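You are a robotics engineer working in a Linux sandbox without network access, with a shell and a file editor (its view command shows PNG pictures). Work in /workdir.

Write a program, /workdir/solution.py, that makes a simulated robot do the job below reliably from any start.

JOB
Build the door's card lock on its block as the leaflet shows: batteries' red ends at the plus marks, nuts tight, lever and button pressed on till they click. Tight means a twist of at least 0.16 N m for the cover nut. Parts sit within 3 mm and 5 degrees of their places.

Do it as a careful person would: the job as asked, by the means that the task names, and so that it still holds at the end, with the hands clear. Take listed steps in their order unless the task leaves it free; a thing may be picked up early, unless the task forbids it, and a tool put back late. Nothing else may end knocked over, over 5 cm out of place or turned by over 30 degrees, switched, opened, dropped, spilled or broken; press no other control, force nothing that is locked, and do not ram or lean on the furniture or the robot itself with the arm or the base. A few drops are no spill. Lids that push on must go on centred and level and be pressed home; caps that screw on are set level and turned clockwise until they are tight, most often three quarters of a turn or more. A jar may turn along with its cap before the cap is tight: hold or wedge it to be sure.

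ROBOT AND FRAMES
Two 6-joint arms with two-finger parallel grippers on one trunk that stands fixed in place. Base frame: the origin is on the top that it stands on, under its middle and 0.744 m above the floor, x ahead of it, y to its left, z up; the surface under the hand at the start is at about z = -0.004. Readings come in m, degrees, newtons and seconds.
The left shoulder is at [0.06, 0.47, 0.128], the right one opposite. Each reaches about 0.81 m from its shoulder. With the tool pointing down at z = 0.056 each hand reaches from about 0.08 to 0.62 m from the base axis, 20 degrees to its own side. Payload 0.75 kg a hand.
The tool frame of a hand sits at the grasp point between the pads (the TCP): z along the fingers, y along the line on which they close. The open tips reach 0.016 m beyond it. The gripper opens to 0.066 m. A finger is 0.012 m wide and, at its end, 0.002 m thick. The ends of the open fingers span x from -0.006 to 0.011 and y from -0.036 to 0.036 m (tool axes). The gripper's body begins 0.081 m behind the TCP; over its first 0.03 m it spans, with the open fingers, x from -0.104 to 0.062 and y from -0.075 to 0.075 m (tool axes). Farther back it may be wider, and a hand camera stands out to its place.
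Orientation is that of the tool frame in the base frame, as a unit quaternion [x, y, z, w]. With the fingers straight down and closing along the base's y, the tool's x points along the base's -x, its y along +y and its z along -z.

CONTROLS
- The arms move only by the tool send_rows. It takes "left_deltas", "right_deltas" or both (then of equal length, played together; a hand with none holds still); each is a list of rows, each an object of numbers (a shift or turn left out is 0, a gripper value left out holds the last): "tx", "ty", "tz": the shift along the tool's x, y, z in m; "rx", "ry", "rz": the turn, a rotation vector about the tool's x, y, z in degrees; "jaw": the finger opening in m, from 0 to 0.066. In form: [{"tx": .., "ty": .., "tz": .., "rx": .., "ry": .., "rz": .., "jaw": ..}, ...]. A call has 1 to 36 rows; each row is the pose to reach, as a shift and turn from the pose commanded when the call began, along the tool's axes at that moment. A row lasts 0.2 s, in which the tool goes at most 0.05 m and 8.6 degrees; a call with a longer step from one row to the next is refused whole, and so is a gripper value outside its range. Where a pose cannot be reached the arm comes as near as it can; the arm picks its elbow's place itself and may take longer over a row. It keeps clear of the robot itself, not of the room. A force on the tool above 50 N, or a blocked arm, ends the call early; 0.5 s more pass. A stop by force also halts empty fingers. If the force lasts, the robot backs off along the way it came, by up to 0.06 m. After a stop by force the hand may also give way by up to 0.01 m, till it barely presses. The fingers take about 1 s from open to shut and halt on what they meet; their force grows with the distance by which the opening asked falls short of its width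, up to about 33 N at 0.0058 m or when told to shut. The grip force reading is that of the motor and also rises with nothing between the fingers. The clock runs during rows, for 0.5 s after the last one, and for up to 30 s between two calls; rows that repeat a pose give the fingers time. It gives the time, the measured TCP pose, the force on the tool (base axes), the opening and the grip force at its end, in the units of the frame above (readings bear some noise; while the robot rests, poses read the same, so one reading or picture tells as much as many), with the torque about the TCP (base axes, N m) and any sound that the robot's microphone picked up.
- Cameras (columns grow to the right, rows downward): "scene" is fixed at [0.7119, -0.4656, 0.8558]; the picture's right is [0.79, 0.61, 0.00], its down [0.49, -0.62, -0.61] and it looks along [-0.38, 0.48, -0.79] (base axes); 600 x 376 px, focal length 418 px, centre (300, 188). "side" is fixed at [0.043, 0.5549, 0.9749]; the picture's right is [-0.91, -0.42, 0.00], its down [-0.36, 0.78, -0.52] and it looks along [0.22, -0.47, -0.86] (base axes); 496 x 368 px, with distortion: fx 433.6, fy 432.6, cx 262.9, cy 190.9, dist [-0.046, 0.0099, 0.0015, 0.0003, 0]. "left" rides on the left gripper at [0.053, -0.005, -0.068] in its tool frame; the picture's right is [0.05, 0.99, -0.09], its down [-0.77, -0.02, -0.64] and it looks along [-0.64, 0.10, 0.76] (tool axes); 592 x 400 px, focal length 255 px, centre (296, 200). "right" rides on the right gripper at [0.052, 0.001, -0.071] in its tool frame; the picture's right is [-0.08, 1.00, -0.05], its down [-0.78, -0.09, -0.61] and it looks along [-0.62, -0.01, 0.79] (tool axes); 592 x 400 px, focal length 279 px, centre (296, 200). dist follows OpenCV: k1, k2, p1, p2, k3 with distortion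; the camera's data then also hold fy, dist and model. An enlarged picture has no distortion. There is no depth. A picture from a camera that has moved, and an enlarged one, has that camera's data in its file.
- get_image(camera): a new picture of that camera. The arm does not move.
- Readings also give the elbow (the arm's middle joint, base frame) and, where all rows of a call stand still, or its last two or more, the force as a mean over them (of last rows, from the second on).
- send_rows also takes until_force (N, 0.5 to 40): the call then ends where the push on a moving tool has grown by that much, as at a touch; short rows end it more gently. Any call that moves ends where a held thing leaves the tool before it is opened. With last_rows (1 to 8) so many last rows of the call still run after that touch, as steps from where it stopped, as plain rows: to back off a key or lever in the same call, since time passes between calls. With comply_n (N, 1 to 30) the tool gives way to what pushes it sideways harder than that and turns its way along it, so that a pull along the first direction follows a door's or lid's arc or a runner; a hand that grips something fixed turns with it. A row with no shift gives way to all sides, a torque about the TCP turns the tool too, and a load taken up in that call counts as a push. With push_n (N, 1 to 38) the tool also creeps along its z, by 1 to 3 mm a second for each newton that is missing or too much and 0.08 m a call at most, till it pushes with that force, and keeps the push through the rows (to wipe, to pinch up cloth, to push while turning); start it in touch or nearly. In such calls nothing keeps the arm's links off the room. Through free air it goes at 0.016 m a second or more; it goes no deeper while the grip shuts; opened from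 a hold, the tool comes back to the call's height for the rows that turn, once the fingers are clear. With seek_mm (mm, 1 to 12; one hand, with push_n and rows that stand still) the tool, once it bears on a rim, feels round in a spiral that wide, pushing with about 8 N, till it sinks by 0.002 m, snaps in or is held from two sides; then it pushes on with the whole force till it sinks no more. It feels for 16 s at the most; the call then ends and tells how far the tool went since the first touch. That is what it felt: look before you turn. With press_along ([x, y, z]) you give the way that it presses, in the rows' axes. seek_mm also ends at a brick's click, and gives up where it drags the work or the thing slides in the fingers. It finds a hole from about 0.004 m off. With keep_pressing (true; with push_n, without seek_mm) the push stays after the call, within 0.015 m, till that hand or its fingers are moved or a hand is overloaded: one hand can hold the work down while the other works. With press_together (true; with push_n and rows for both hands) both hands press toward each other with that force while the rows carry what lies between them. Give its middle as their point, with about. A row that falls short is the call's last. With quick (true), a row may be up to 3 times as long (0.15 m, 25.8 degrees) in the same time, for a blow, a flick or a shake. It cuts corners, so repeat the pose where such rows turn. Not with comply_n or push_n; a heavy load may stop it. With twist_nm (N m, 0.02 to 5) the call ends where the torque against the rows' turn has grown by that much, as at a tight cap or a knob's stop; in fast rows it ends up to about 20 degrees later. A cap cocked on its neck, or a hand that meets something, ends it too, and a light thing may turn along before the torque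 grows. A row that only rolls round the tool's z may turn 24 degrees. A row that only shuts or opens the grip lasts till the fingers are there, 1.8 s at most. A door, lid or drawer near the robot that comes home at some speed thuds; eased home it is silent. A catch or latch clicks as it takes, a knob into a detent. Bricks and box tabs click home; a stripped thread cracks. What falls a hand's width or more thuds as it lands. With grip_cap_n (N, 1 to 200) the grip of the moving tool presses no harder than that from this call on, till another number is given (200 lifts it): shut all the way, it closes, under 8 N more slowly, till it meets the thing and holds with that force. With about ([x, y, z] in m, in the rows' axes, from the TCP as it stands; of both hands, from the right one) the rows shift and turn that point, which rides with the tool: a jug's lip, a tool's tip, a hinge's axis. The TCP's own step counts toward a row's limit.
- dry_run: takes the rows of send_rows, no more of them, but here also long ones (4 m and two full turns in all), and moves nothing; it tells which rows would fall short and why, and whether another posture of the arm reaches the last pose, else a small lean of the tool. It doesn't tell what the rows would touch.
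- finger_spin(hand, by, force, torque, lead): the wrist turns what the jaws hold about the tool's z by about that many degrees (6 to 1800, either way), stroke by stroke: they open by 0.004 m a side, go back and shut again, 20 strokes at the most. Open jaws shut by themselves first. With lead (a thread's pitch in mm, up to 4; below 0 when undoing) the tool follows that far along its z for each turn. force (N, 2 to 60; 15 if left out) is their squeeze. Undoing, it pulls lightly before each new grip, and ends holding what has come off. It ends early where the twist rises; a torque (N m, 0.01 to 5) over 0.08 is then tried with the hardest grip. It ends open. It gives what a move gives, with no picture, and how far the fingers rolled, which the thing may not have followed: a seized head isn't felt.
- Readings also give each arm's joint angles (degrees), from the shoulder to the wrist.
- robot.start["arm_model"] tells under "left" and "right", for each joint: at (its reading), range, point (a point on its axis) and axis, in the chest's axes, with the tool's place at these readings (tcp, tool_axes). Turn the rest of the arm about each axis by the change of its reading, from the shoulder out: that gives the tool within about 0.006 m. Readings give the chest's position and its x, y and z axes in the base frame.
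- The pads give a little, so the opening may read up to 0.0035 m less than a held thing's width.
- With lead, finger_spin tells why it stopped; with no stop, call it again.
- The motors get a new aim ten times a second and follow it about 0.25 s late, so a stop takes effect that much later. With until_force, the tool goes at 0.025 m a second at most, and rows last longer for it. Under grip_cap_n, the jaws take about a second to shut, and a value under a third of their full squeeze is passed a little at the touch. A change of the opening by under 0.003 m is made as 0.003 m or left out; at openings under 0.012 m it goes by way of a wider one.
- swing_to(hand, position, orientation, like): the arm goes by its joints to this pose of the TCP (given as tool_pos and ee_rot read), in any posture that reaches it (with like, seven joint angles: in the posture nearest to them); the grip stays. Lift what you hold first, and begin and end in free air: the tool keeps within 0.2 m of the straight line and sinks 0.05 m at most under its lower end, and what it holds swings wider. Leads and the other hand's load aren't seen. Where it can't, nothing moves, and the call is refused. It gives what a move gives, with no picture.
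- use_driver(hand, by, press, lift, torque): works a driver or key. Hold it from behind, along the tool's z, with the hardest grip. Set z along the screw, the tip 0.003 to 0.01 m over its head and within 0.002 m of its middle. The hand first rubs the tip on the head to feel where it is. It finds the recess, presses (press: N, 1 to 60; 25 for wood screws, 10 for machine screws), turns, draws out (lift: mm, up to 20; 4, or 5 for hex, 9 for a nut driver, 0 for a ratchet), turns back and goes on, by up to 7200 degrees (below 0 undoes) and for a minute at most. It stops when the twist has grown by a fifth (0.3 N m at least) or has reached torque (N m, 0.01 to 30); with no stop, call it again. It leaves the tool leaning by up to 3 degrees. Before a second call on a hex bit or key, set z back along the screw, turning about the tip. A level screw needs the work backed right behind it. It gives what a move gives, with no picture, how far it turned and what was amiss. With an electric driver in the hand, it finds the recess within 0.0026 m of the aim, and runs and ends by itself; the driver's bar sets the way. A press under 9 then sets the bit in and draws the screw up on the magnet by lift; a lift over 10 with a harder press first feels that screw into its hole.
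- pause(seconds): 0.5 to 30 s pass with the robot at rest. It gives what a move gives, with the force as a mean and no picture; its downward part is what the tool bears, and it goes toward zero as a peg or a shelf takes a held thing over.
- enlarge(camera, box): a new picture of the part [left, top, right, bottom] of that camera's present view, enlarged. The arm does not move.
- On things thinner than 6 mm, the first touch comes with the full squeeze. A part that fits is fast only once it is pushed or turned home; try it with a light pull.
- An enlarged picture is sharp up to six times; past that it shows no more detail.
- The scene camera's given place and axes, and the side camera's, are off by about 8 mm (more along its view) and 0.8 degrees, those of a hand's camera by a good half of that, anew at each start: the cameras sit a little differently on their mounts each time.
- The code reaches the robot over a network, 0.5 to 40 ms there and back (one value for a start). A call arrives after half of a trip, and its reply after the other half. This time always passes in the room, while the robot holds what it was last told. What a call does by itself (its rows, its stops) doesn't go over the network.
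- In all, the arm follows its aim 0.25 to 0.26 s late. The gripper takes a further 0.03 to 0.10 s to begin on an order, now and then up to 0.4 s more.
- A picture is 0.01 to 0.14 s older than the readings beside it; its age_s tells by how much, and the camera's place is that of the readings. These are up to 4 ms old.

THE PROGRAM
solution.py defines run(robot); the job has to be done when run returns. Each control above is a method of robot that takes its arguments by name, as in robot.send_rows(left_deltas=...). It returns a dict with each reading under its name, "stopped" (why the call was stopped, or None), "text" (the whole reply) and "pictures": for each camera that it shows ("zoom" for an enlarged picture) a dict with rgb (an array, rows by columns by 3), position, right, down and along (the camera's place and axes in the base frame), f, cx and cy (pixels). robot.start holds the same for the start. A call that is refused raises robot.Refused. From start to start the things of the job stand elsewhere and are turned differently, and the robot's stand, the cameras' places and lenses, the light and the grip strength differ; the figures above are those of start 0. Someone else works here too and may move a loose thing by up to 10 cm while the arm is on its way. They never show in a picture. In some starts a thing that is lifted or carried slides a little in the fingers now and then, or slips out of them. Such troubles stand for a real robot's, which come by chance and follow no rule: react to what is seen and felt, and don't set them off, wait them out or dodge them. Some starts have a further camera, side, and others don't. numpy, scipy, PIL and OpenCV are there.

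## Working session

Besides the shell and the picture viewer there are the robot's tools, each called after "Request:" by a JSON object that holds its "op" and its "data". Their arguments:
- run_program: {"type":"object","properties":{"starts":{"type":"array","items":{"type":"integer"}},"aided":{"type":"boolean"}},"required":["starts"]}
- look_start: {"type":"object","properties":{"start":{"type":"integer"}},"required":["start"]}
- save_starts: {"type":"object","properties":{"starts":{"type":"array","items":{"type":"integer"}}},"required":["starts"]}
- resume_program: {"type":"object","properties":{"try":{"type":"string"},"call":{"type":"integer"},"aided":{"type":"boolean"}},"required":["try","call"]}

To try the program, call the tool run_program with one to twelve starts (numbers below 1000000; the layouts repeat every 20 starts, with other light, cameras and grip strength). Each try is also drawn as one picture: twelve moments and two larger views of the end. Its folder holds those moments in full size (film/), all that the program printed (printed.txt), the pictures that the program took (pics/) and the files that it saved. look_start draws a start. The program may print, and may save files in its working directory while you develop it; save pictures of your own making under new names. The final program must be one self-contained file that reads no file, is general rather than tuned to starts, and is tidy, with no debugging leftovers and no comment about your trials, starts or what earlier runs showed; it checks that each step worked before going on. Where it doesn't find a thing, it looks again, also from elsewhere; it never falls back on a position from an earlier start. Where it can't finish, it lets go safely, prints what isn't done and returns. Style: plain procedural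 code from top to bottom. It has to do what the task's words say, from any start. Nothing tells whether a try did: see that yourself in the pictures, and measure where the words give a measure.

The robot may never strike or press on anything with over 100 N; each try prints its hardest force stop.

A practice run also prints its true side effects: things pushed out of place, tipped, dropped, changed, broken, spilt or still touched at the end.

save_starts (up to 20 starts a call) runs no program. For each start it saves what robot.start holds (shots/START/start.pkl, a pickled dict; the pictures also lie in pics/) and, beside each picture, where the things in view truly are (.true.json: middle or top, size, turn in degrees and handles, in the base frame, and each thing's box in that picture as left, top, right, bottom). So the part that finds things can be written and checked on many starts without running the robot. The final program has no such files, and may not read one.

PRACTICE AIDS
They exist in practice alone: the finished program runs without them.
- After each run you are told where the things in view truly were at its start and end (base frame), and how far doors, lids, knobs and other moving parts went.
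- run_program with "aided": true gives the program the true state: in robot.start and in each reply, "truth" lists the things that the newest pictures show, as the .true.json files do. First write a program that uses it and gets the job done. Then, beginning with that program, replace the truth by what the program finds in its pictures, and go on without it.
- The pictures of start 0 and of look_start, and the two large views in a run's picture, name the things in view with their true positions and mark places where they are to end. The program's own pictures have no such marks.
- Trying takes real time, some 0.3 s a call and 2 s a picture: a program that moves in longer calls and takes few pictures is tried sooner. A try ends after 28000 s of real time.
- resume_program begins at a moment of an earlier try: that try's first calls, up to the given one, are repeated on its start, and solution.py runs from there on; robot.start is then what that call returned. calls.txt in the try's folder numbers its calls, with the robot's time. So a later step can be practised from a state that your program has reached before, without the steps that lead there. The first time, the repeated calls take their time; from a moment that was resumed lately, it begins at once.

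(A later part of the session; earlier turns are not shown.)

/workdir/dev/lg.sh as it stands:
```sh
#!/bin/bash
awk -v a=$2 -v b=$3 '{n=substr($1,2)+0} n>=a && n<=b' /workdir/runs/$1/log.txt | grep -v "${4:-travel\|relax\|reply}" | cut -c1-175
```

```bash
cd /workdir && cat src/h_find.py
```

```text
# ---------------------------------------------------------------- finding the loose parts

SURVEY = ((0.14, 0.25, -10, 0), (0.25, 0.25, 3, 0), (0.37, 0.25, 12, 0), (0.51, 0.25, 25, 0),
          (0.32, 0.42, 12, -50), (0.2, 0.1, 22, -75), (0.42, 0.08, 30, -50), (0.5, 0.45, 20, 0))
LEANS = rolls((-36, -18, 18, 36), (-36, -18, 18, 36))


def survey_pose(arm, spot, slant, yaw):
    """The tool's pose that has a spot in the middle of the camera's free half, looking along a heading at a slant from straight down."""
    facing = turn(EZ, yaw) @ turn(EY, -slant - 19) @ frame(np.column_stack([EY, EX, -EZ]), (0, 0, 0))
    return shift(spot) @ facing @ shift(0, 0.107, -0.312) @ inverse(arm['mount'])


def squared(kind, pose):
    """The same pose, with a round part's free turn chosen so that its y axis lies level."""
    if kind == 'battery':
        side = unit(np.cross(EZ, pose[:3, 0]))
        upright = np.column_stack([pose[:3, 0], side, np.cross(pose[:3, 0], side)])
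        return frame(upright, middle_of(kind, pose)) @ shift(-np.array(PARTS[kind]['middle']) * MM)
    if PARTS[kind]['period'] == 0 and abs(pose[2, 2]) < 0.98:
        return pose @ turn(EZ, wrap(heading(pose[2, :2]), 180))
    return pose


def nearest_turn(kind, pose, like):
    """Of the poses that look the same as this one, that which is nearest to another."""
    period, apart = PARTS[kind]['period'], heading((inverse(pose) @ like)[:2, 0])
    return pose @ turn(EZ, period * round(apart / period) if period else apart)


def aloft(work, spot):
    """Whether a spot is as high as the block's top, and so higher than the middle of any part that lies on the board."""
    return spot[2] > work['block'][2, 3] - 5 * MM


def postures(work, kind, spot):
    """The poses in which a part can rest with its middle over a spot or, aloft, at that spot.  One that fell may also lean on something."""
    part, turns = PARTS[kind], []
    tilted = rolls(part.get('tips', ()))
    if kind == work['fallen'] and part['period']:
        tilted += part.get('tumbles', []) + LEANS
    for rest, period in [(np.eye(4), part['period'])] + [(rest, 360) for rest in tilted]:
        turns += [turn(EZ, yaw) @ rest for yaw in np.arange(0, period or 1, np.clip(0.25 / part['body']['radius'], 3, 15))]
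    inside = on_board(work, spot + np.array([0 * EX, EX, EY]) * MM)
    if -part['body']['radius'] - 10 * MM < inside[0] < 12 * MM:
        edge = np.cross(np.r_[inside[1:] - inside[0], 0], EZ)
        turns += [turn(edge, by) @ rest for by in part.get('overhangs', ()) for rest in turns if rest[2, 2] > 0.999]
    poses = [shift(spot) @ rest @ shift(-np.array(part['middle']) * MM) for rest in turns]
    return poses if aloft(work, spot) else [rested(work, kind, pose) for pose in poses]


def screens_for(work, arm, spot, skip):
    """What may hide a spot from the hand's camera, with poses in the camera's frame."""
    camera = camera_at(arm)
    sight = np.linspace(spot, camera[:3, 3], 12)
    near = [(body, pose) for body, pose in obstacles(work, skip)
            if body is not BOARD and body is not TABLE and outside(carry(inverse(pose), sight), body).min() < 0.07]
    return [finger_screen(arm)] + [(body, inverse(camera) @ pose, 0.0) for body, pose in near]


def settled(work, kind, pose):
    """The pose in which a part comes to rest from about this one, or None if it would fall far over."""
    points, middle = carry(pose, PARTS[kind]['body']['points']), middle_of(kind, pose)
    ground = np.full(len(points), work['board'][2, 3] + TABLE_TOP * MM)
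    for body, place in ((BOARD, work['board']), (BLOCK, work['block']), (FIXTURES, work['board']))[:2 if kind == 'spindle' else 3]:
        for planes in body['planes']:
            top = place[2, 3] + planes[planes[:, 2].argmax(), 3]
            over = outside(carry(inverse(place), points), {'planes': planes[None, planes[:, 2] == 0]}) < 0
            ground = np.where(over & (points[:, 2] > top - 6 * MM), np.maximum(ground, top), ground)
    levers = np.c_[np.ones(len(points)), points[:, :2] - middle[:2]]
    lowest = linprog([1, 0, 0], -levers / MM, (points[:, 2] - ground) / MM, bounds=[(-0.01, 0.01), (-0.2, 0.2), (-0.2, 0.2)])
    if not lowest.success or np.abs(lowest.x[1:]).max() > 0.199:
        return None
    up, slope_x, slope_y = lowest.x
    return shift(middle + up * EZ) @ lean(EZ, np.array([-slope_x, -slope_y, 1])) @ shift(-middle) @ pose


def hue_at(picture, pixels):
    """The names of the hues at some pixels; 'glare' where the picture is burnt out."""
    hues, tones = (sample(picture[key], pixels[None])[0] for key in ('hues', 'tones'))
    nearest = np.linalg.norm(hues[:, None] - np.array(list(HUES.values())), axis=2).argmin(1)
    return np.where(tones.min(1) > 0.6 * picture['tones'][::8, ::8].max(), 'glare', np.array(list(HUES))[nearest])


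def paint_share(picture, kind, seen):
    """How well a part at this pose (camera frame) has its colours, from 0 to 1."""
    from_below = kind in UNDERSIDES and seen[:3, 2] @ unit(seen[:3, 3]) > 0.3
    paints = [(UNDERSIDES[kind], dots((-7, 7), (-17, -6, 6, 17), 0))] if from_below else PAINT[kind]
    names = [(hue_at(picture, project(picture, carry(seen, points))), hue) for hue, points in paints]
    return np.mean([min(1.5 * np.mean(found == hue) + 0.9 * np.mean(found == 'glare'), 1) for found, hue in names])


def socket_share(picture, kind, seen):
    """How well the end that faces the camera bears out which way round a part with a blind hole is, from 0 to 1."""
    facing = seen[:3, 2] @ unit(seen[:3, 3])
    if 'socket' not in PARTS[kind] or abs(facing) < 0.25:
        return 1.0
    size, height = PARTS[kind]['socket']
    circle = ring(0, 0, size, 0 if facing > 0 else height)[:, :3]
    inner, outer = sample(picture['tones'], project(picture, carry(seen, [circle * (by, by, 1) for by in (0.55, 1.6)]))).sum(2)
    hole = np.clip((np.mean(inner < 0.6 * outer) - 0.6) / 0.25, 0, 1)
    return hole if facing > 0 else 1 - hole


def likeness(picture, kind, seen, screens):
    """A score up to 1 for how well a picture shows a part's edges, colours and ends at this pose (camera frame)."""
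    looks = min(paint_share(picture, kind, seen), socket_share(picture, kind, seen))
    return support(picture, PARTS[kind]['body'], seen, screens) * (0.4 + 0.6 * looks)


def fit_loose(picture, kind, pose, camera, screens, reach, tilt):
    """Fits a part that rests at about this pose (base frame), give or take a tilt.  Gives its pose and a score up to 1."""
    body, seen = PARTS[kind]['body'], inverse(camera) @ pose
    prior = stiffness(10, max(1.5, tilt - 5), 15, tilt, camera[2, :3], seen[:3, :3] @ body['middle'])
    seen = fit([picture], body, seen, screens, reach, prior)[0]
    return squared(kind, camera @ seen), likeness(picture, kind, seen, screens)


def other_way_round(work, picture, kind, fits, camera, screens):
    """Fresh fits, end for end, for those that have a part's blind hole at the wrong end."""
    wrong = [pose for pose, _ in fits if socket_share(picture, kind, inverse(camera) @ pose) < 0.9]
    flipped = [pose @ shift(0, 0, PARTS[kind]['socket'][1] * MM) @ turn(EY, 180) for pose in wrong]
    flipped = [pose if aloft(work, middle_of(kind, pose)) else rested(work, kind, pose) for pose in flipped]
    return [fit_loose(picture, kind, pose, camera, screens, 2.5 * MM, 3) for pose in flipped]


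def look_for(work, picture, camera, kind, spot, radius, screens):
    """The best fit of a part within a radius of a spot, rather upright than tipped: its pose and score."""
    poses, eye = postures(work, kind, spot), inverse(camera)
    ground = eye @ shift(middle_of(kind, poses[0]))
    cell = max(0.8 * MM, PARTS[kind]['body']['radius'] / 60, ground[2, 3] / picture['f'], radius / 40)
    by_tilt, fits = {}, []
    for match, pose in search(picture, PARTS[kind]['body'], [eye @ pose for pose in poses], ground, radius, cell, screens, None):
        by_tilt.setdefault(round(angle(pose[:3, 2], eye[:3, 2])), []).append((match, pose))
    for tries in by_tilt.values():
        for _, pose in sorted(tries[:10], key=lambda t: -t[0] * (0.4 + 0.6 * paint_share(picture, kind, t[1])))[:3]:
            pose = camera @ pose if aloft(work, spot) else rested(work, kind, camera @ pose)
            fits.append(fit_loose(picture, kind, pose, camera, screens, max(3 * MM, 2 * cell), 15 if kind == work['fallen'] else 5))
    fits += other_way_round(work, picture, kind, fits, camera, screens)
    return max(fits, key=lambda f: f[1] * (1 if f[0][2, 2] > 0.7 else 0.88), default=(None, 0))


def at_height(eye, points, height):
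    """Where the sight lines to some points pass a height."""
    return eye + (points - eye) * (height - eye[2]) / (points[..., 2:] - eye[2])


def behind(eye, points, body, pose, margin):
    return hidden(carry(inverse(pose), points), carry(inverse(pose), eye), body, margin)


def new_view(work, arm, picture):
    """A picture with those of its edges that nothing known accounts for, as points on the board's plane with their grain."""
    camera, field = camera_at(arm), grain(picture['tones'], np.ones((1, 1)))
    rows, columns = 2 * np.array(np.nonzero(np.linalg.norm(field[::2, ::2], axis=2) > 0.4))
    sights = np.c_[(np.c_[columns, rows] - picture['centre']) / picture['f'], np.ones(len(rows))]
    eye, fingers = camera[:3, 3], (finger_screen(arm)[0], tool_at(arm))
    points = at_height(eye, carry(camera, sights), work['board'][2, 3] + BOARD_TOP * MM)
    stray = (np.abs(points[:, :2] - (0.36, 0)) < (0.33, 0.6)).all(1)
    stray &= (on_board(work, points) > 7 * MM) | ~behind(eye, points, BOARD, work['board'], 4 * MM)
    cramped = (np.abs(rows / len(field) - 0.5) > 0.42) | (np.abs(sights[:, 0]) > 0.85) | behind(eye, points, *fingers, 7 * MM)
    view = {'picture': picture, 'arm': dict(arm), 'eye': eye, 'points': points, 'stray': stray, 'sightings': [], 'tried': {},
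            'grain': field[rows, columns] @ (1, 1j), 'worth': np.where(cramped, 0.25, 1)}
    for body, pose in [fingers] + obstacles(work)[2:]:
        account_for(view, body, pose, (12 if body is ROBOT_FEET else 2 if body is fingers[0] else 5) * MM)
    return view


def in_sight(view, spot):
    """Whether a spot is in a view's picture and clear of the fingers."""
    shows = in_picture(view['picture'], carry(inverse(camera_at(view['arm'])), spot[None]), EX[None], 30)[2][0]
    return shows and not behind(view['eye'], spot[None], finger_screen(view['arm'])[0], tool_at(view['arm']), 3 * MM)[0]


def account_for(view, body, pose, margin):
    stray = view['stray']
    stray[stray] = ~behind(view['eye'], view['points'][stray], body, pose, margin)


def busiest(view, tried):
    """The untried point round which stray edges crowd the most in more than one direction, and how much they do."""
    points, grains, worth = (view[key][view['stray']] for key in ('points', 'grain', 'worth'))
    if len(points) < 8:
        return 0, None
    near = cKDTree(points[::4]).sparse_distance_matrix(cKDTree(points), 14 * MM, output_type='coo_matrix').astype(bool).tocsr()
    crowd = (near @ np.abs(grains) - np.abs(near @ grains)) * worth[::4]
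    for point in tried:
        crowd *= np.linalg.norm(points[::4] - point, axis=1) > 22 * MM
    return crowd.max(), points[::4][crowd.argmax()]


def identify(work, view, point, kinds):
    """Which of these kinds of part is seen towards a point on the board's plane: its score, kind and pose."""
    picture, camera, best = view['picture'], camera_at(view['arm']), (0, None, None)
    points, grains = view['points'][view['stray']], view['grain'][view['stray']]
    near = np.linalg.norm(points - point, axis=1) < 24 * MM
    hues = hue_at(picture, project(picture, carry(inverse(camera), point + dots(range(-30, 31, 3), range(-30, 31, 3), 0))))
    screens = screens_for(work, view['arm'], point, ())
    for kind in kinds:
        body, hue = PARTS[kind]['body'], PAINT[kind][0][0]
        if (hues == hue).sum() >= 2 or hue == 'plain' or kind == work['fallen'] == 'holder':
            spot = at_height(view['eye'], point, point[2] + PARTS[kind]['middle'][2] * MM)
            pose, score = look_for(work, picture, camera, kind, spot, body['radius'], screens)
            if score > 0.1 and np.linalg.norm((middle_of(kind, pose) - spot)[:2]) > 5 * MM:
                again = look_for(work, picture, camera, kind, middle_of(kind, pose), 10 * MM, screens)
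                pose, score = max((pose, score), again, key=lambda f: f[1])
            if score > best[0]:
                own = behind(view['eye'], points, body, pose, 4 * MM)
                crowd = np.abs(grains[own]).sum() - abs(grains[own].sum())
                best = max(best, (score * min(own[near].mean() / 0.8, 1) * min(crowd / 30, 1), kind, pose), key=lambda b: b[0])
    return best


def missing(work):
    return [item for item in work['items'] if item['pose'] is None]


def vacant(work, kind, pose):
    """Whether a part can be at a pose, as nothing else is.  It may have gone onto a pin or into a hole, and the cover is hollow."""
    spot = middle_of(kind, pose)
    pins = (BLOCK, PARTS['spindle']['body']) if aloft(work, spot) else (FIXTURES,) if kind == 'spindle' else ()
    solid = [(body, place) for body, place in obstacles(work)[2:] if not any(body is other for other in pins)]
    twins = [item['pose'] for item in work['items'] if item['kind'] == kind and item['pose'] is not None]
    apart = min((np.linalg.norm(middle_of(kind, twin) - spot) for twin in twins), default=1)
    return kind == work['fallen'] == 'cover' or apart > 8 * MM and clearance(PARTS[kind]['body'], pose, solid, 0) > -4 * MM


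def book(work, views, sighting, strictness=1.0):
    """Takes a sighting for a missing part, if it is good enough; it counts for less where that part was lost before."""
    score, kind, pose = sighting
    item = next((item for item in missing(work) if item['kind'] == kind), None)
    if item is None or not score:
        return
    letdowns = sum(np.linalg.norm(middle_of(kind, pose) - spot) < 15 * MM for spot in item['lost at'])
    if score * 0.8 ** min(letdowns, 3) >= strictness * SURE[kind] and vacant(work, kind, pose):
        item['pose'] = pose
        for view in views:
            account_for(view, body_of(item), pose, 7 * MM)


def look_by_stand(work, view):
    """The best fit of the spindle in its stand or beside it: its pose and score."""
    spots = carry(work['board'], dots((0, -21, 21), (0, -21, 21), BOARD_TOP) + np.r_[SPINDLE_STAND, 0] * MM)
    camera, screens = camera_at(view['arm']), screens_for(work, view['arm'], spots[0], ())
    fits = [look_for(work, view['picture'], camera, 'spindle', spot, (12 if beside else 4) * MM, screens)
            for beside, spot in enumerate(spots)]
    return max(fits, key=lambda f: f[1])


def look_on_lock(work, views, kind):
    """The sightings of a part that may have fallen onto the lock.  Each is scored by a second view, since the lock has many edges."""
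    def best_views(spot):
        clear = [view for view in views if in_sight(view, spot)]
        return [(view['picture'], camera_at(view['arm']), screens_for(work, view['arm'], spot, ()))
                for view in sorted(clear, key=lambda view: np.linalg.norm(view['eye'] - spot))[:3]]

    covered = any(item['step'] and item['kind'] == 'cover' for item in work['items'])
    along, height, sightings = np.linspace(-140, 140, 6), PARTS[kind]['middle'][2] if kind != 'spindle' else 4, []
    spots = np.vstack([dots(along, (0,), height + (COVER_TOP if covered else 6)), dots(along, (-40, 40), height),
                       dots((SPINDLE_X - 15,), (0,), height + 42)])
    for spot in carry(work['block'], spots):
        looks = best_views(spot)
        for picture, camera, screens in looks[:2]:
            pose, score = look_for(work, picture, camera, kind, spot, 32 * MM, screens)
            if score:
                others = [fit_loose(other, kind, pose, *rest, 4 * MM, 8)[1] for other, *rest in looks if other is not picture]
                sightings.append((min(score, max(others, default=0.7 * score)), kind, pose))
    return sorted(sightings, key=lambda sighting: -sighting[0])


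def study_views(work, views, strictness):
    """Books the missing parts that these views show.  The small plain ones, which a bit of another part may mimic, come last."""
    if any(item['kind'] == 'spindle' for item in missing(work)):
        pose, score = max((look_by_stand(work, view) for view in views if not view['tried']), key=lambda f: f[1], default=(None, 0))
        book(work, views, (score, 'spindle', pose))
    for small in (False, True):
        while kinds := sorted({item['kind'] for item in missing(work) if (item['kind'] in ('spindle', 'nut', 'button')) == small}):
            crowds = [(*busiest(view, view['tried'].setdefault(small, [])), view) for view in views]
            crowd, point, view = max(crowds, key=lambda entry: entry[0])
            if crowd < 10:
                break
            view['tried'][small].append(point)
            view['sightings'].append(identify(work, view, point, kinds))
            book(work, views, view['sightings'][-1])
        for sighting in sorted((sighting for view in views for sighting in view['sightings']), key=lambda sighting: -sighting[0]):
            book(work, views, sighting, strictness)


def reachable_view(arm, spot):
    """A survey pose for a spot that this arm reaches, or None."""
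    poses = (survey_pose(arm, spot, slant, yaw * arm['side']) for yaw in (0, -45, -90, 45) for slant in (5, 15, -8, 28))
    return next((pose for pose in poses if joint_room(joints_for(arm, pose)) > 5), None)


def find_parts(work, last_seen=None):
    """Looks over the table till no part is missing, beginning where one was last seen."""
    stops = [(arm, np.array([x, y * arm['side'], 0]), slant, yaw * arm['side'])
             for some in (SURVEY[:4], SURVEY[4:]) for arm in work['arms'].values() for x, y, slant, yaw in some]
    if last_seen is not None:
        stops.sort(key=lambda stop: np.linalg.norm(stop[1] - last_seen) + (stop[1][1] * last_seen[1] < 0))
    stops = [(arm, survey_pose(arm, *rest)) for arm, *rest in stops]
    if last_seen is not None:
        stops.insert(0, (stops[0][0], reachable_view(stops[0][0], last_seen * (1, 1, 0))))
    views = []
    for count, (arm, pose) in enumerate(stops, 1):
        if pose is None or joint_room(joints_for(arm, pose)) < 0:
            continue
        take_turn(work, arm)
        arm['jaw'] = OPEN
        travel(work, arm, pose)
        views.append(new_view(work, arm, panorama(arm)))
        if last_seen is not None or count >= 8:
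            study_views(work, views, 0.7 if count > 2 else 0.85)
        if not missing(work):
            return
    for sighting in look_on_lock(work, views, work['fallen']) if work['fallen'] else ():
        book(work, views, sighting, 0.7)
    for item in missing(work):
        look_among_others(work, item)
    study_views(work, views, 0.5)


def look_among_others(work, item):
    """Looks closely at each loose part of a like size, since a missing one may have been taken for it, and books what is truly there."""
    for other in work['items']:
        alike = other['kind'] != item['kind'] and 0.7 < body_of(other)['radius'] / body_of(item)['radius'] < 1.4
        if other['pose'] is None or other['step'] or not alike:
            continue
        arm, spot = nearer_arm(work, other), middle_of(other['kind'], other['pose'])
        with contextlib.suppress(Trouble):
            look_from_elsewhere(work, arm, spot)
            score, pose = measure(work, arm, other), other['pose']
            other['pose'], item['pose'] = None, postures(work, item['kind'], spot)[0]
            if measure(work, arm, item) > score:
                return lose(other, pose)
            other['pose'], item['pose'] = pose, None


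def look_from_elsewhere(work, arm, spot):
    """Moves the hand to where it sees a spot from near by, and from another side than now."""
    things, eye, options = obstacles(work), camera_at(arm)[:3, 3], []
    for pose in (view_pose(arm, spot, yaw, tilt, 0, 0.18) for yaw in range(0, 360, 30) for tilt in (-30, -15, 0)):
        if angle((pose @ arm['mount'])[:3, 3] - spot, eye - spot) > 15:
            effort = strain(arm, pose, 0) + np.abs(joints_for(arm, pose) - arm['q']).max() / 60
            options.append((effort, functools.partial(squeeze, arm, lifted(pose, -12 * MM), OPEN, things), pose))
    pose = cheapest(options)[1]
    if pose is None:
        raise Trouble('there is no place to look from')
    take_turn(work, arm)
    arm['jaw'] = OPEN
    travel(work, arm, pose)


def measure(work, arm, item, last_score=0):
    """Looks at a loose part from where the hand is and updates its pose.  Gives a score for the sighting, 0 if it is not there."""
    kind, camera = item['kind'], camera_at(arm)
    spot = middle_of(kind, item['pose'])
    picture, screens = snap(arm, around(carry(item['pose'], body_of(item)['points']), 12 * MM)), screens_for(work, arm, spot, [item])
    fits = [fit_loose(picture, kind, item['pose'], camera, screens, 2.5 * MM, 3)]
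    fits += other_way_round(work, picture, kind, fits, camera, screens)
    if fits[0][1] < 0.9 * last_score or not last_score:
        fits.append(look_for(work, picture, camera, kind, spot, 20 * MM, screens))
    pose, score = max(fits, key=lambda f: f[1] and f[1] * (0.8 if angle(f[0][:3, 2], item['pose'][:3, 2]) > 120 else 1))
    twins = [fit_loose(picture, kind, pose @ twin, camera, screens, 2.5 * MM, 3) for twin in PARTS[kind].get('twins', ())]
    pose, score = max([(pose, score)] + [twin for twin in twins if twin[1] > score + 0.05 * last_score], key=lambda f: f[1])
    if score < 0.7 * SURE[kind]:
        return 0
    at_rest = settled(work, kind, pose)
    if at_rest is not None:
        at_rest, rest_score = fit_loose(picture, kind, at_rest, camera, screens, 2.5 * MM, 0.15)
        pose = at_rest if rest_score > 0.8 * score else pose
    item['pose'] = squared(kind, nearest_turn(kind, pose, item['pose']))
    return score
```

```bash
cd /workdir && grep -H TROUBLE runs/058_*/log.txt | cut -c6-220; grep -H "out of reach" runs/05[2-8]_*/log.txt | cut -c6-220 | head -20
```

```text
058_start182/log.txt:[532 760s] TROUBLE the cover is not where it was ['do_step', 'bring', 'take_hold']
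058_start182/log.txt:[983 1451s] TROUBLE the lever slipped out of the fingers ['do_step', 'bring', 'lift_off', 'glide', 'follow', 'drive']
058_start183/log.txt:[97 197s] TROUBLE the spindle does not sit as it should ['do_step', 'check_seated']
058_start183/log.txt:[102 205s] TROUBLE the spindle has moved ['do_step', 'bring', 'take_hold']
058_start183/log.txt:[452 807s] TROUBLE the cover is not where it was ['do_step', 'bring', 'take_hold']
058_start184/log.txt:[302 492s] TROUBLE the battery has moved ['do_step', 'bring', 'take_hold']
058_start184/log.txt:[314 504s] TROUBLE the battery is not where it was ['do_step', 'bring', 'take_hold']
058_start185/log.txt:[893 1293s] TROUBLE the lever slipped out of the fingers ['do_step', 'bring', 'insert', 'come_over', 'travel', 'follow', 'drive']
058_start186/log.txt:[258 464s] TROUBLE the holder is not where it was ['do_step', 'bring', 'take_hold']
058_start186/log.txt:[988 1514s] TROUBLE the button won't go into its place ['do_step', 'bring', 'insert', 'enter']
058_start187/log.txt:[249 451s] TROUBLE the holder slipped out of the fingers ['do_step', 'bring', 'insert', 'come_over', 'travel', 'follow', 'drive']
058_start187/log.txt:[331 538s] TROUBLE the holder is not where it was ['do_step', 'bring', 'take_hold']
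058_start191/log.txt:[230 427s] TROUBLE the holder is not where it was ['do_step', 'bring', 'take_hold']
057_start1014/log.txt:[854 1383s] TROUBLE a pose is out of reach ['do_step', 'bring', 'lift_off', 'glide', 'straight']
057_start1016/log.txt:[2227 4623s] TROUBLE a pose is out of reach ['do_step', 'bring', 'insert', 'enter', 'glide', 'straight']
```

```bash
cd /workdir && dev/lg.sh 058_start183 70 130 | cut -c1-170; echo ------; dev/lg.sh 058_start186 935 1031 | cut -c1-170
```

```text
[70 147s]   glide err [-0.44  0.14 -2.55  0.26  0.24  0.02] F [-0.2  0.4  1.4] z 71.3
[71 149s]   glide err [-1.95  0.61 -1.41  0.17  0.72 -0.08] F [ 5.5 -3.3 -3.1] z 72.5
[72 150s]   glide err [ 0.35  0.74  1.34 -0.03 -0.17 -0.15] F [11.5 -5.2 -0.1] z 75.2
[73 151s]   jaw 0.0 -> 7.0 tips 5.6 F [ 8.1 -3.1 -0.4]
[74 156s]   feel  err [ 0.44  0.84 -0.22  0.16  0.33  0.1 ] F [-6.6  4.2  0. ] z 74.8
[75 158s]   feel  err [-0.49 -1.51 -1.58  0.17 -0.08 -0.36] F [ 0.4 -0.8 -6.4] z 97.3
[76 160s]   glide err [ 0.37 -1.22 -0.44  0.08  0.18 -0.21] F [ 0.1  1.  -5.3] z 122.4
[77 160s]  held share 0.72/0.72 open 6.7 moved [-0.63 -0.46 -0.28  0.41 -0.28 -0.07]
[80 169s]  held share 0.64/0.66 open 6.7 moved [ 0.07  0.13  0.01 -0.08  0.05  0.09]
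[80 169s]  lock share 0.66/0.66 trim [-0.72  0.17  0.19  0.17 -0.01  0.09]
[81 172s]   glide err [ 1.29  0.76  0.19 -0.33 -0.07  0.43] F [ 1.3 -1.3  3.2] z 128.6
[82 172s]  held share 0.67/0.71 open 6.7 moved [-0.05 -0.04  0.01  0.07 -0.03  0.01]
[82 172s]  lock share 0.64/0.00 trim [-0.04  0.08  0.03  0.01  0.01 -0.01]
[83 174s]   glide err [ 1.11  0.43 -1.39 -0.11  0.1   0.21] F [ 1.7 -0.6  3.6] z 123.8
[84 175s]   glide err [-0.1   1.27 -3.49  0.11  0.31  0.12] F [ 4.2 -4.7  2.9] z 119.3
[85 177s]   glide err [ 0.04 -1.31 -0.7   0.04  0.24  0.12] F [-10.6  11.1  -4.2] z 127.7
[86 178s]   glide err [ 0.24 -0.71  1.74  0.03 -0.05  0.11] F [ 11.5 -12.7   1.9] z 126.9
[87 180s]   glide err [-0.07 -0.19  1.05  0.03 -0.05  0.11] F [ 11.7 -12.6   2.4] z 123.8
[88 182s]   feel  err [ 0.26 -0.02 -1.65  0.1   0.03  0.2 ] F [ 1.  -3.2  3.6] z 111.7
[89 184s]   feel  err [ 0.49 -0.17  0.55  0.18  0.09  0.12] F [ 2.2 -2.4  7.2] z 100.9
[90 186s]   PRESS 14 err [ 0.49 -0.2   0.21  0.09 -0.4  -0.03] F [-5.8  6.6 19.4]
[92 189s]   jaw 13.0 -> 12.7 tips 31.3 F [ 3.8 -3.7  1.3]
[93 191s]   feel  err [ 0.78 -0.34  1.54 -0.23 -0.49  0.1 ] F [ 5.6 -5.3 -2.3] z 116.3
[94 193s]   glide err [ 0.68  0.99 -2.82 -0.07  0.07  0.22] F [-9.9  9.9 -2.6] z 138.0
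[95 193s]  lock share 0.67/0.67 trim [-0.05  0.09 -0.05 -0.01  0.02 -0.03]
[95 193s] SEATED spindle share 0.61/0.72 score 0.70 off [ 0.4   0.23  5.33 -1.48 -0.49  0.31] False
[97 197s]  lock share 0.77/0.77 trim [-0.78 -0.11  0.06  0.01  0.06 -0.03]
[97 197s] SEATED spindle share 0.66/0.81 score 0.78 off [ 0.13  0.46  2.71 -0.37 -1.25 -2.53] False
[97 197s] TROUBLE the spindle does not sit as it should ['do_step', 'check_seated']
[97 197s] STEP 0 spindle cpu 31
[97 197s] plan spindle left w 8.0 tilt 0 direct q [  45.   35.   62.    4.   83. -143.] cpu 0.0
[98 199s]   jaw 21.0 -> 21.1 tips 108.7 F [-1.3  1.8 -5.1]
[100 203s]  measure spindle True share 0.67 moved [-2.33 -1.34  5.15  0.2   4.31  2.95] tilt 4.9 rest 33.4
[101 205s]   glide err [ 0.49 -0.38  2.5  -0.28 -0.31 -0.05] F [-10.   10.   -4.7] z 135.9
[102 205s]  measure spindle True share 0.76 moved [ 4.08  0.66 -6.67  0.84 -5.04  0.3 ] tilt 0.4 rest 27.2
[102 205s] TROUBLE the spindle has moved ['do_step', 'bring', 'take_hold']
[103 207s]   jaw 21.1 -> 21.1 tips 65.9 F [-11.5  10.5  -3.5]
[104 210s]   feel  err [ 0.61  0.33 -0.13  0.04  0.02  0.27] F [-10.9  10.9  -6.3] z 180.8
[104 210s] STEP 0 spindle cpu 33
[104 210s] plan spindle left w 8.0 tilt 0 direct q [ 45.  36.  61.   3.  83. 130.] cpu 0.0
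[107 221s]  measure spindle True share 0.83 moved [-1.64  0.91  0.83  1.8   0.19 -0.64] tilt 1.5 rest 27.9
[108 224s]   glide err [-0.61 -0.57 -0.48 -0.05  0.14 -0.04] F [0.2 2.  1.7] z 127.1
[109 224s]  measure spindle True share 0.80 moved [ 0.41 -0.63 -0.21 -0.17 -0.18  0.26] tilt 1.4 rest 27.7
[110 226s]   glide err [-2.06 -0.47 -1.74  0.05  0.25 -0.4 ] F [ 1.3 -2.   2.8] z 99.6
[111 227s]   glide err [ 0.75  1.12 -1.76  0.25 -0.11  0.06] F [-0.7  0.3  1.2] z 99.5
[112 229s]   glide err [ 0.14 -0.58 -1.03  0.19  0.24  0.11] F [-8.3  9.8 -3.5] z 100.3
[113 230s]   jaw 0.0 -> 6.7 tips 30.9 F [ 1.7 -2.1  1.9]
[114 232s]   feel  err [ 0.01 -0.12 -1.11  0.15  0.13  0.13] F [-0.7 -0.1 -5.2] z 111.4
[115 234s]   glide err [-1.81 -0.54 -5.39  0.21  0.06 -0.19] F [-7.8  8.8 -4.8] z 143.1
[116 234s]  held share 0.77/0.78 open 6.7 moved [ 0.87  0.31  0.26 -0.43  0.75 -0.02]
[118 239s]  held share 0.61/0.69 open 6.7 moved [ 0.05 -0.16  0.1   0.1   0.11 -0.29]
[118 239s]  lock share 0.81/0.81 trim [-0.03  0.16  0.07 -0.09 -0.22  0.02]
[119 241s]   glide err [ 0.2  -0.06  1.19 -0.02 -0.37 -0.14] F [ 12.5 -11.8   1.7] z 128.3
[120 241s]  held share 0.62/0.67 open 6.7 moved [-0.09  0.12  0.15 -0.45  0.04 -0.11]
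[120 241s]  lock share 0.80/0.00 trim [-0.18  0.04 -0.06  0.01  0.01 -0.03]
[121 242s]   glide err [-0.43 -1.2   0.89 -0.12 -0.23 -0.15] F [ 11.5 -12.9   1.5] z 124.9
[122 244s]   glide err [-0.04 -0.09  2.29 -0.13 -0.23  0.05] F [ 7.7 -9.6  1.6] z 123.9
[123 246s]   feel  err [-0.06  0.44  0.85 -0.12  0.05  0.06] F [ 1.6 -2.6  3.9] z 113.1
[124 248s]   feel  err [ 0.   -0.16  1.05 -0.12  0.05 -0.03] F [ 0.4 -0.1  4.6] z 100.3
[125 250s]   PRESS 14 err [-0.99 -0.46 -0.15 -0.05  0.12  0.17] F [ 4.8 -5.1 24.3]
[127 252s]   jaw 13.0 -> 12.7 tips 30.6 F [ 1.  -1.3  0.8]
[128 255s]   feel  err [ 0.13  0.36  1.51  0.21  0.07 -0.03] F [ 0.1  0.3 -4.4] z 115.6
[129 256s]   glide err [-1.27  0.47  1.77 -0.07  0.07 -0.05] F [ 1.2 -1.3 -5.1] z 141.8
[130 256s]  lock share 0.85/0.85 trim [ 0.04 -0.01  0.23 -0.01  0.01  0.06]
[130 256s] SEATED spindle share 0.71/0.78 score 0.54 off [-0.32 -0.02 -0.03  0.02 -0.04 -0.71] False
[130 256s] STEP 1 cassette cpu 35
[130 256s] plan cassette left w 44.0 tilt 0 direct q [  8.  21. 102.   2.  59. 139.] cpu 0.2
------
[936 1422s]   glide err [-0.84 -0.    1.81 -0.06  0.12 -0.53] F [ 0.8  1.5 -4.8] z 81.6
[936 1422s] plan button right w 26.000000000000004 tilt 40 direct q [ 64.  19. 116.  62.  19.  94.] cpu 0.4
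[938 1426s]  measure button True share 0.47 moved [ 3.81 -2.51 -0.05  1.37 -0.1  -0.36] tilt 81.4 rest -0.1
[939 1428s]   glide err [ 0.18 -0.3  -1.44 -0.11  0.04 -0.05] F [0.9 0.3 3.1] z 51.4
[940 1428s]  measure button True share 0.52 moved [ 0.08  0.15  0.09 -0.25  0.02  0.19] tilt 81.1 rest 0.0
[941 1430s]   glide err [ 0.28 -0.31 -0.54 -0.08  0.28 -0.2 ] F [-0.2 -1.2  3.1] z 26.6
[942 1432s]   jaw 0.0 -> 24.2 tips -39.6 F [-0.7 -0.3  2.6]
[943 1434s]   feel  err [ 0.22 -0.74 -1.65  0.03 -0.31 -0.09] F [ 0.1  1.3 -5. ] z 37.4
[944 1436s]   glide err [ 0.28 -0.81  0.34  0.24 -0.14 -0.31] F [ 0.3  1.  -6.4] z 75.4
[945 1436s]  held share 0.67/0.67 open 24.2 moved [ 0.34 -0.03 -0.1  -0.14  0.32  0.13]
[948 1446s]  held share 0.63/0.66 open 24.2 moved [-0.01  0.04  0.04  0.21 -0.14 -0.17]
[948 1446s]  lock share 0.47/0.49 trim [ 0.06 -0.48  0.85  0.14  0.34  0.29]
[949 1450s]   glide err [ 0.59 -1.    0.35  0.08 -0.27  0.03] F [1.1 0.9 3.4] z 127.0
[950 1450s]  held share 0.69/0.70 open 24.2 moved [-0.04 -0.01  0.03  0.09 -0.07 -0.08]
[950 1450s]  lock share 0.46/0.00 trim [-0.25  0.12 -0.02  0.02 -0.02 -0.05]
[951 1452s]   glide err [-0.22  0.52 -1.51 -0.17  0.14  0.11] F [-5.7 -8.5 -0.5] z 122.0
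[952 1454s]   glide err [ 0.15  0.52  1.79 -0.18 -0.02 -0.02] F [ 9.3 15.3 -0.7] z 122.9
[953 1456s]   feel  err [ 0.57  0.79  4.69  0.36  0.16 -0.26] F [1.8 0.9 8.3] z 116.4
[954 1458s]   glide err [ 0.09  0.14 -1.6  -0.32  0.02 -0.39] F [ 0.9  2.4 -5.1] z 125.1
[955 1458s]  held share 0.36/0.65 open 24.2 moved [ 0.92  0.03 -0.89 -0.06  4.65  0.06]
[955 1458s]  lock share 0.47/0.00 trim [-0.12 -0.04 -0.04  0.02 -0.03 -0.04]
[956 1460s]   glide err [-0.39 -0.24  0.27 -0.06 -0.   -0.29] F [ 8.8 13.4 -1.8] z 123.2
[957 1462s]   glide err [-0.52  0.19  0.55  0.27  0.15  0.26] F [0.2 1.5 3. ] z 121.1
[958 1464s]   feel  err [ 0.33  0.77  4.71  0.65  0.13 -0.22] F [-0.9 -2.6  7.9] z 115.9
[959 1466s]   glide err [-0.13  0.29  2.13  0.02 -0.25 -0.  ] F [ 1.8  1.2 -4.2] z 128.3
[960 1466s]  held share 0.37/0.59 open 24.2 moved [ 0.65  0.06 -0.83 -0.1   4.47  0.11]
[960 1466s]  lock share 0.41/0.00 trim [ 0.13  0.02  0.02  0.   -0.02 -0.02]
[961 1469s]   glide err [ 0.68  0.59  0.11 -0.07  0.14 -0.12] F [ 8.6 13.8 -2. ] z 122.5
[962 1470s]   glide err [-0.2   0.02 -0.65  0.    0.01 -0.01] F [ 8.7 13.1 -1.7] z 119.3
[963 1472s]   feel  err [ 0.12 -0.18  5.79  0.22 -0.1  -0.09] F [-1.5 -5.5  6.8] z 116.3
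[964 1474s]   glide err [ 2.05 -2.67 -2.14 -0.22 -0.09 -0.21] F [ 1.8  2.1 -6. ] z 123.4
[965 1474s]  held share 0.34/0.40 open 24.2 moved [ 1.22  0.02 -1.79 -0.12  1.87  0.15]
[965 1474s]  lock share 0.33/0.00 trim [-0.37 -0.31 -0.28  0.01 -0.01 -0.02]
[966 1477s]   glide err [-0.82  0.55  1.14 -0.   -0.13 -0.01] F [ 7.3  9.9 -1.6] z 123.1
[967 1479s]   glide err [-0.58  0.1  -0.8   0.4  -0.03  0.29] F [0.2 0.5 2.5] z 118.7
[968 1481s]   feel  err [ 0.04  0.44  6.57  0.5   0.05 -0.23] F [-4.1 -6.2  7. ] z 116.7
[969 1483s]   glide err [ 0.67  0.53  0.09  0.05 -0.04 -0.12] F [ 1.9  2.3 -6.2] z 125.2
[970 1483s]  held share 0.47/0.49 open 24.2 moved [ 0.02 -0.09  0.04 -0.09  0.49  0.07]
[970 1483s]  lock share 0.31/0.00 trim [ 0.18 -0.17  0.06  0.   -0.02 -0.  ]
[971 1485s]   glide err [ 0.62  0.12  1.51 -0.31 -0.13  0.18] F [ 9.1 12.4 -2. ] z 123.4
[972 1486s]   glide err [-0.44  0.71  4.05  0.24  0.04  0.14] F [ 9.1 12.  -1.7] z 123.6
[973 1489s]   feel  err [ 1.03  0.42  5.97  0.72 -0.07 -0.61] F [ 1.  -1.7  8.3] z 116.1
[974 1491s]   glide err [ 0.31 -0.57 -0.3  -0.   -0.08  0.16] F [ 0.3  1.5 -6.3] z 124.8
[975 1491s]  held share 0.27/0.42 open 24.3 moved [-0.09  0.06 -0.84 -0.13  2.54  0.17]
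[975 1491s]  lock share 0.29/0.00 trim [0. 0. 0. 0. 0. 0.]
[976 1493s]   glide err [-0.08 -0.16 -1.49 -0.09 -0.06 -0.26] F [ 8.9 12.7 -2.7] z 119.5
[977 1495s]   glide err [ 0.55 -0.06  1.21 -0.05 -0.14  0.09] F [ 7.2 10.8 -2.8] z 119.8
[978 1497s]   feel  err [ 1.33  1.31  7.    0.88  0.31 -0.61] F [0.7 1.  8.3] z 116.2
[979 1499s]   glide err [ 0.74 -0.65 -0.39  0.21  0.16 -0.26] F [ 1.3  2.1 -5.5] z 123.8
[980 1499s]  held share 0.27/0.46 open 24.3 moved [-4.8  -0.    0.09  0.05 -0.78 -0.06]
[980 1499s]  lock share 0.39/0.00 trim [-0.41  0.55 -0.59  0.01  0.01 -0.03]
[981 1501s]   glide err [-1.17 -1.36 -0.63 -0.27  0.3   0.08] F [ 5.2  6.7 -4. ] z 116.7
[982 1503s]   glide err [-0.4  -0.58  1.63  0.11  0.36 -0.29] F [-2.3 -4.8  3.7] z 116.6
[983 1505s]   feel  err [ 0.7   1.94  9.9   1.11  0.54 -0.31] F [-1.2 -3.1 11.5] z 115.4
[984 1507s]   glide err [-0.78  1.05 -0.91 -0.12 -0.04  0.26] F [ 8.  10.7 -3.6] z 119.6
[985 1507s]  held share 0.28/0.39 open 24.3 moved [ 6.82  0.13 -2.71 -0.41  2.65  0.61]
[985 1507s]  lock share 0.44/0.00 trim [ 0.07  0.11  0.12 -0.   -0.02 -0.01]
[986 1510s]   glide err [-0.98  0.56  3.8   0.21 -0.5   0.39] F [ 8.3 10.  -2.6] z 124.8
[987 1512s]   glide err [-0.09  0.67 -1.06  0.53  0.23 -0.38] F [-2.5 -1.3  4.4] z 117.5
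[988 1514s]   feel  err [ 1.42  1.66  7.67  0.99  0.48 -0.97] F [-1.6 -2.8  7.3] z 116.9
[988 1514s] TROUBLE the button won't go into its place ['do_step', 'bring', 'insert', 'enter']
[989 1515s]   jaw 0.0 -> 24.3 tips 47.8 F [-2.4 -3.2  6.7]
[990 1518s]   feel  err [ 1.23  0.57  1.97 -0.05 -0.1  -0.08] F [ 1.8  2.2 -5.3] z 163.7
[991 1520s]   feel  err [ 0.89 -0.8   1.95 -0.02 -0.21 -0.32] F [ 1.5  2.8 -5. ] z 190.7
[992 1520s]  held share 0.41/0.54 open 24.3 moved [ 0.69 -0.63 -0.84  0.3   4.24 -0.76]
[995 1532s]  held share 0.43/0.65 open 24.3 moved [-2.38  0.62  3.25  0.13 -1.52  0.28]
[996 1534s]   glide err [-0.21 -0.53 -1.92 -0.16  0.05  0.08] F [0.2 2.4 2.3] z 35.9
[997 1535s]   feel  err [-0.13  0.35  0.94  0.01 -0.16  0.42] F [-1.4  3.1  3. ] z 31.2
[999 1537s]   jaw 31.0 -> 31.4 tips -37.5 F [-0.4  2.6 -2.7]
[1000 1540s]   feel  err [-0.33  0.9   3.14  0.05  0.07  0.14] F [ 0.2  3.6 -5. ] z 48.4
[1001 1541s]   glide err [-0.25 -1.59  0.9  -0.18 -0.03  0.08] F [ 0.  14.2 -4.7] z 48.1
[1003 1543s]   glide err [-0.26  1.53  4.65  0.5   0.06  0.11] F [ 0.6  2.7 -6.1] z 83.9
[1003 1543s] STEP 14 button cpu 117
[1003 1543s] plan button left w 26.000000000000004 tilt 8 direct q [70. 23. 96. -8. 60. 72.] cpu 0.6
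[1006 1558s]  measure button True share 0.58 moved [ 0.57  0.86  0.12 -0.    0.01 -0.  ] tilt 0.0 rest 0.1
[1007 1560s]   glide err [-2.48 -0.2  -0.8  -0.06  0.14  0.07] F [ 1.4 -0.4  3.4] z 52.8
[1008 1560s]  measure button True share 0.58 moved [-0.06  0.07  0.05  0.   -0.01 -0.  ] tilt 0.0 rest 0.2
[1009 1562s]   glide err [-0.15 -0.04  0.98 -0.01  0.09 -0.12] F [ 0.2 -1.1  3.1] z 34.9
[1010 1563s]   jaw 0.0 -> 24.2 tips -35.6 F [-0.5  1.7  3.1]
[1011 1565s]   feel  err [ 0.71 -0.2   0.02  0.06 -0.14  0.06] F [ 0.6  0.5 -6.4] z 46.2
[1012 1567s]   glide err [ 0.07  0.63 -0.6   0.34  0.1   0.23] F [ 1.  -1.1 -5.6] z 81.6
[1013 1567s]  held share 0.51/0.53 open 24.2 moved [ 0.37  0.   -0.13 -0.27  0.33  0.04]
[1015 1573s]  held share 0.58/0.59 open 24.2 moved [-0.12  0.01  0.31  0.14 -0.12 -0.02]
[1015 1573s]  lock share 0.67/0.67 trim [ 0.18 -0.78  0.29  0.   -0.03 -0.08]
[1016 1577s]   glide err [-0.15  0.46  0.73  0.02 -0.11 -0.06] F [ 0.2 -0.4  3.1] z 127.0
[1017 1577s]  held share 0.59/0.59 open 24.2 moved [-0.05  0.    0.17  0.01  0.03 -0.  ]
[1017 1577s]  lock share 0.66/0.00 trim [-0.15 -0.08 -0.26  0.    0.   -0.01]
[1018 1579s]   glide err [-0.28  0.32 -0.1  -0.   -0.05 -0.03] F [ 0.3 -0.3  2.4] z 123.1
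[1019 1580s]   glide err [ 0.01 -0.08 -0.    0.   -0.05  0.03] F [0.3 0.  3.8] z 120.8
[1020 1582s]   feel  err [-0.34 -0.44 -0.12 -0.03  0.11  0.07] F [ 1.4 -1.   3. ] z 111.3
[1021 1584s]   feel  err [ 0.06 -0.83  1.41 -0.31 -0.03  0.05] F [ 2.6 -2.9  7.4] z 110.8
[1022 1585s]   PRESS 3 err [ 0.15 -0.74  1.2  -0.17 -0.03  0.02] F [ 1.  -2.9 10.5]
[1023 1586s]   PRESS 10 err [ 0.15 -0.56  1.12 -0.04 -0.16 -0.03] F [ 0.   0.1 18.5]
[1024 1588s]   PRESS 18 err [ 0.15 -0.15  0.12 -0.03 -0.17 -0.12] F [ 2.9 -2.9 25.3]
[1026 1593s]   PRESS 2.5 err [ 0.05 -0.24 -0.   -0.03 -0.02  0.1 ] F [-2.9  1.3  6.8]
[1027 1594s]   jaw 31.0 -> 31.2 tips 35.8 F [0.4 0.5 1.9]
[1028 1597s]   feel  err [ 0.07 -0.96  0.88 -0.13  0.21  0.61] F [ 0.9 -0.4 -3.5] z 120.4
[1029 1598s]   glide err [ 0.3  -0.7   0.99 -0.05  0.1   0.11] F [ 0.5 -0.9 -5.3] z 146.5
[1030 1598s]  lock share 0.66/0.66 trim [-0.14  0.17 -0.09  0.01 -0.   -0.13]
[1030 1598s] SEATED button share 0.60/0.61 score 0.57 off [ 0.22  0.07  0.12 -0.18  0.34 -0.  ] True
[1031 1604s] END cpu 124
```

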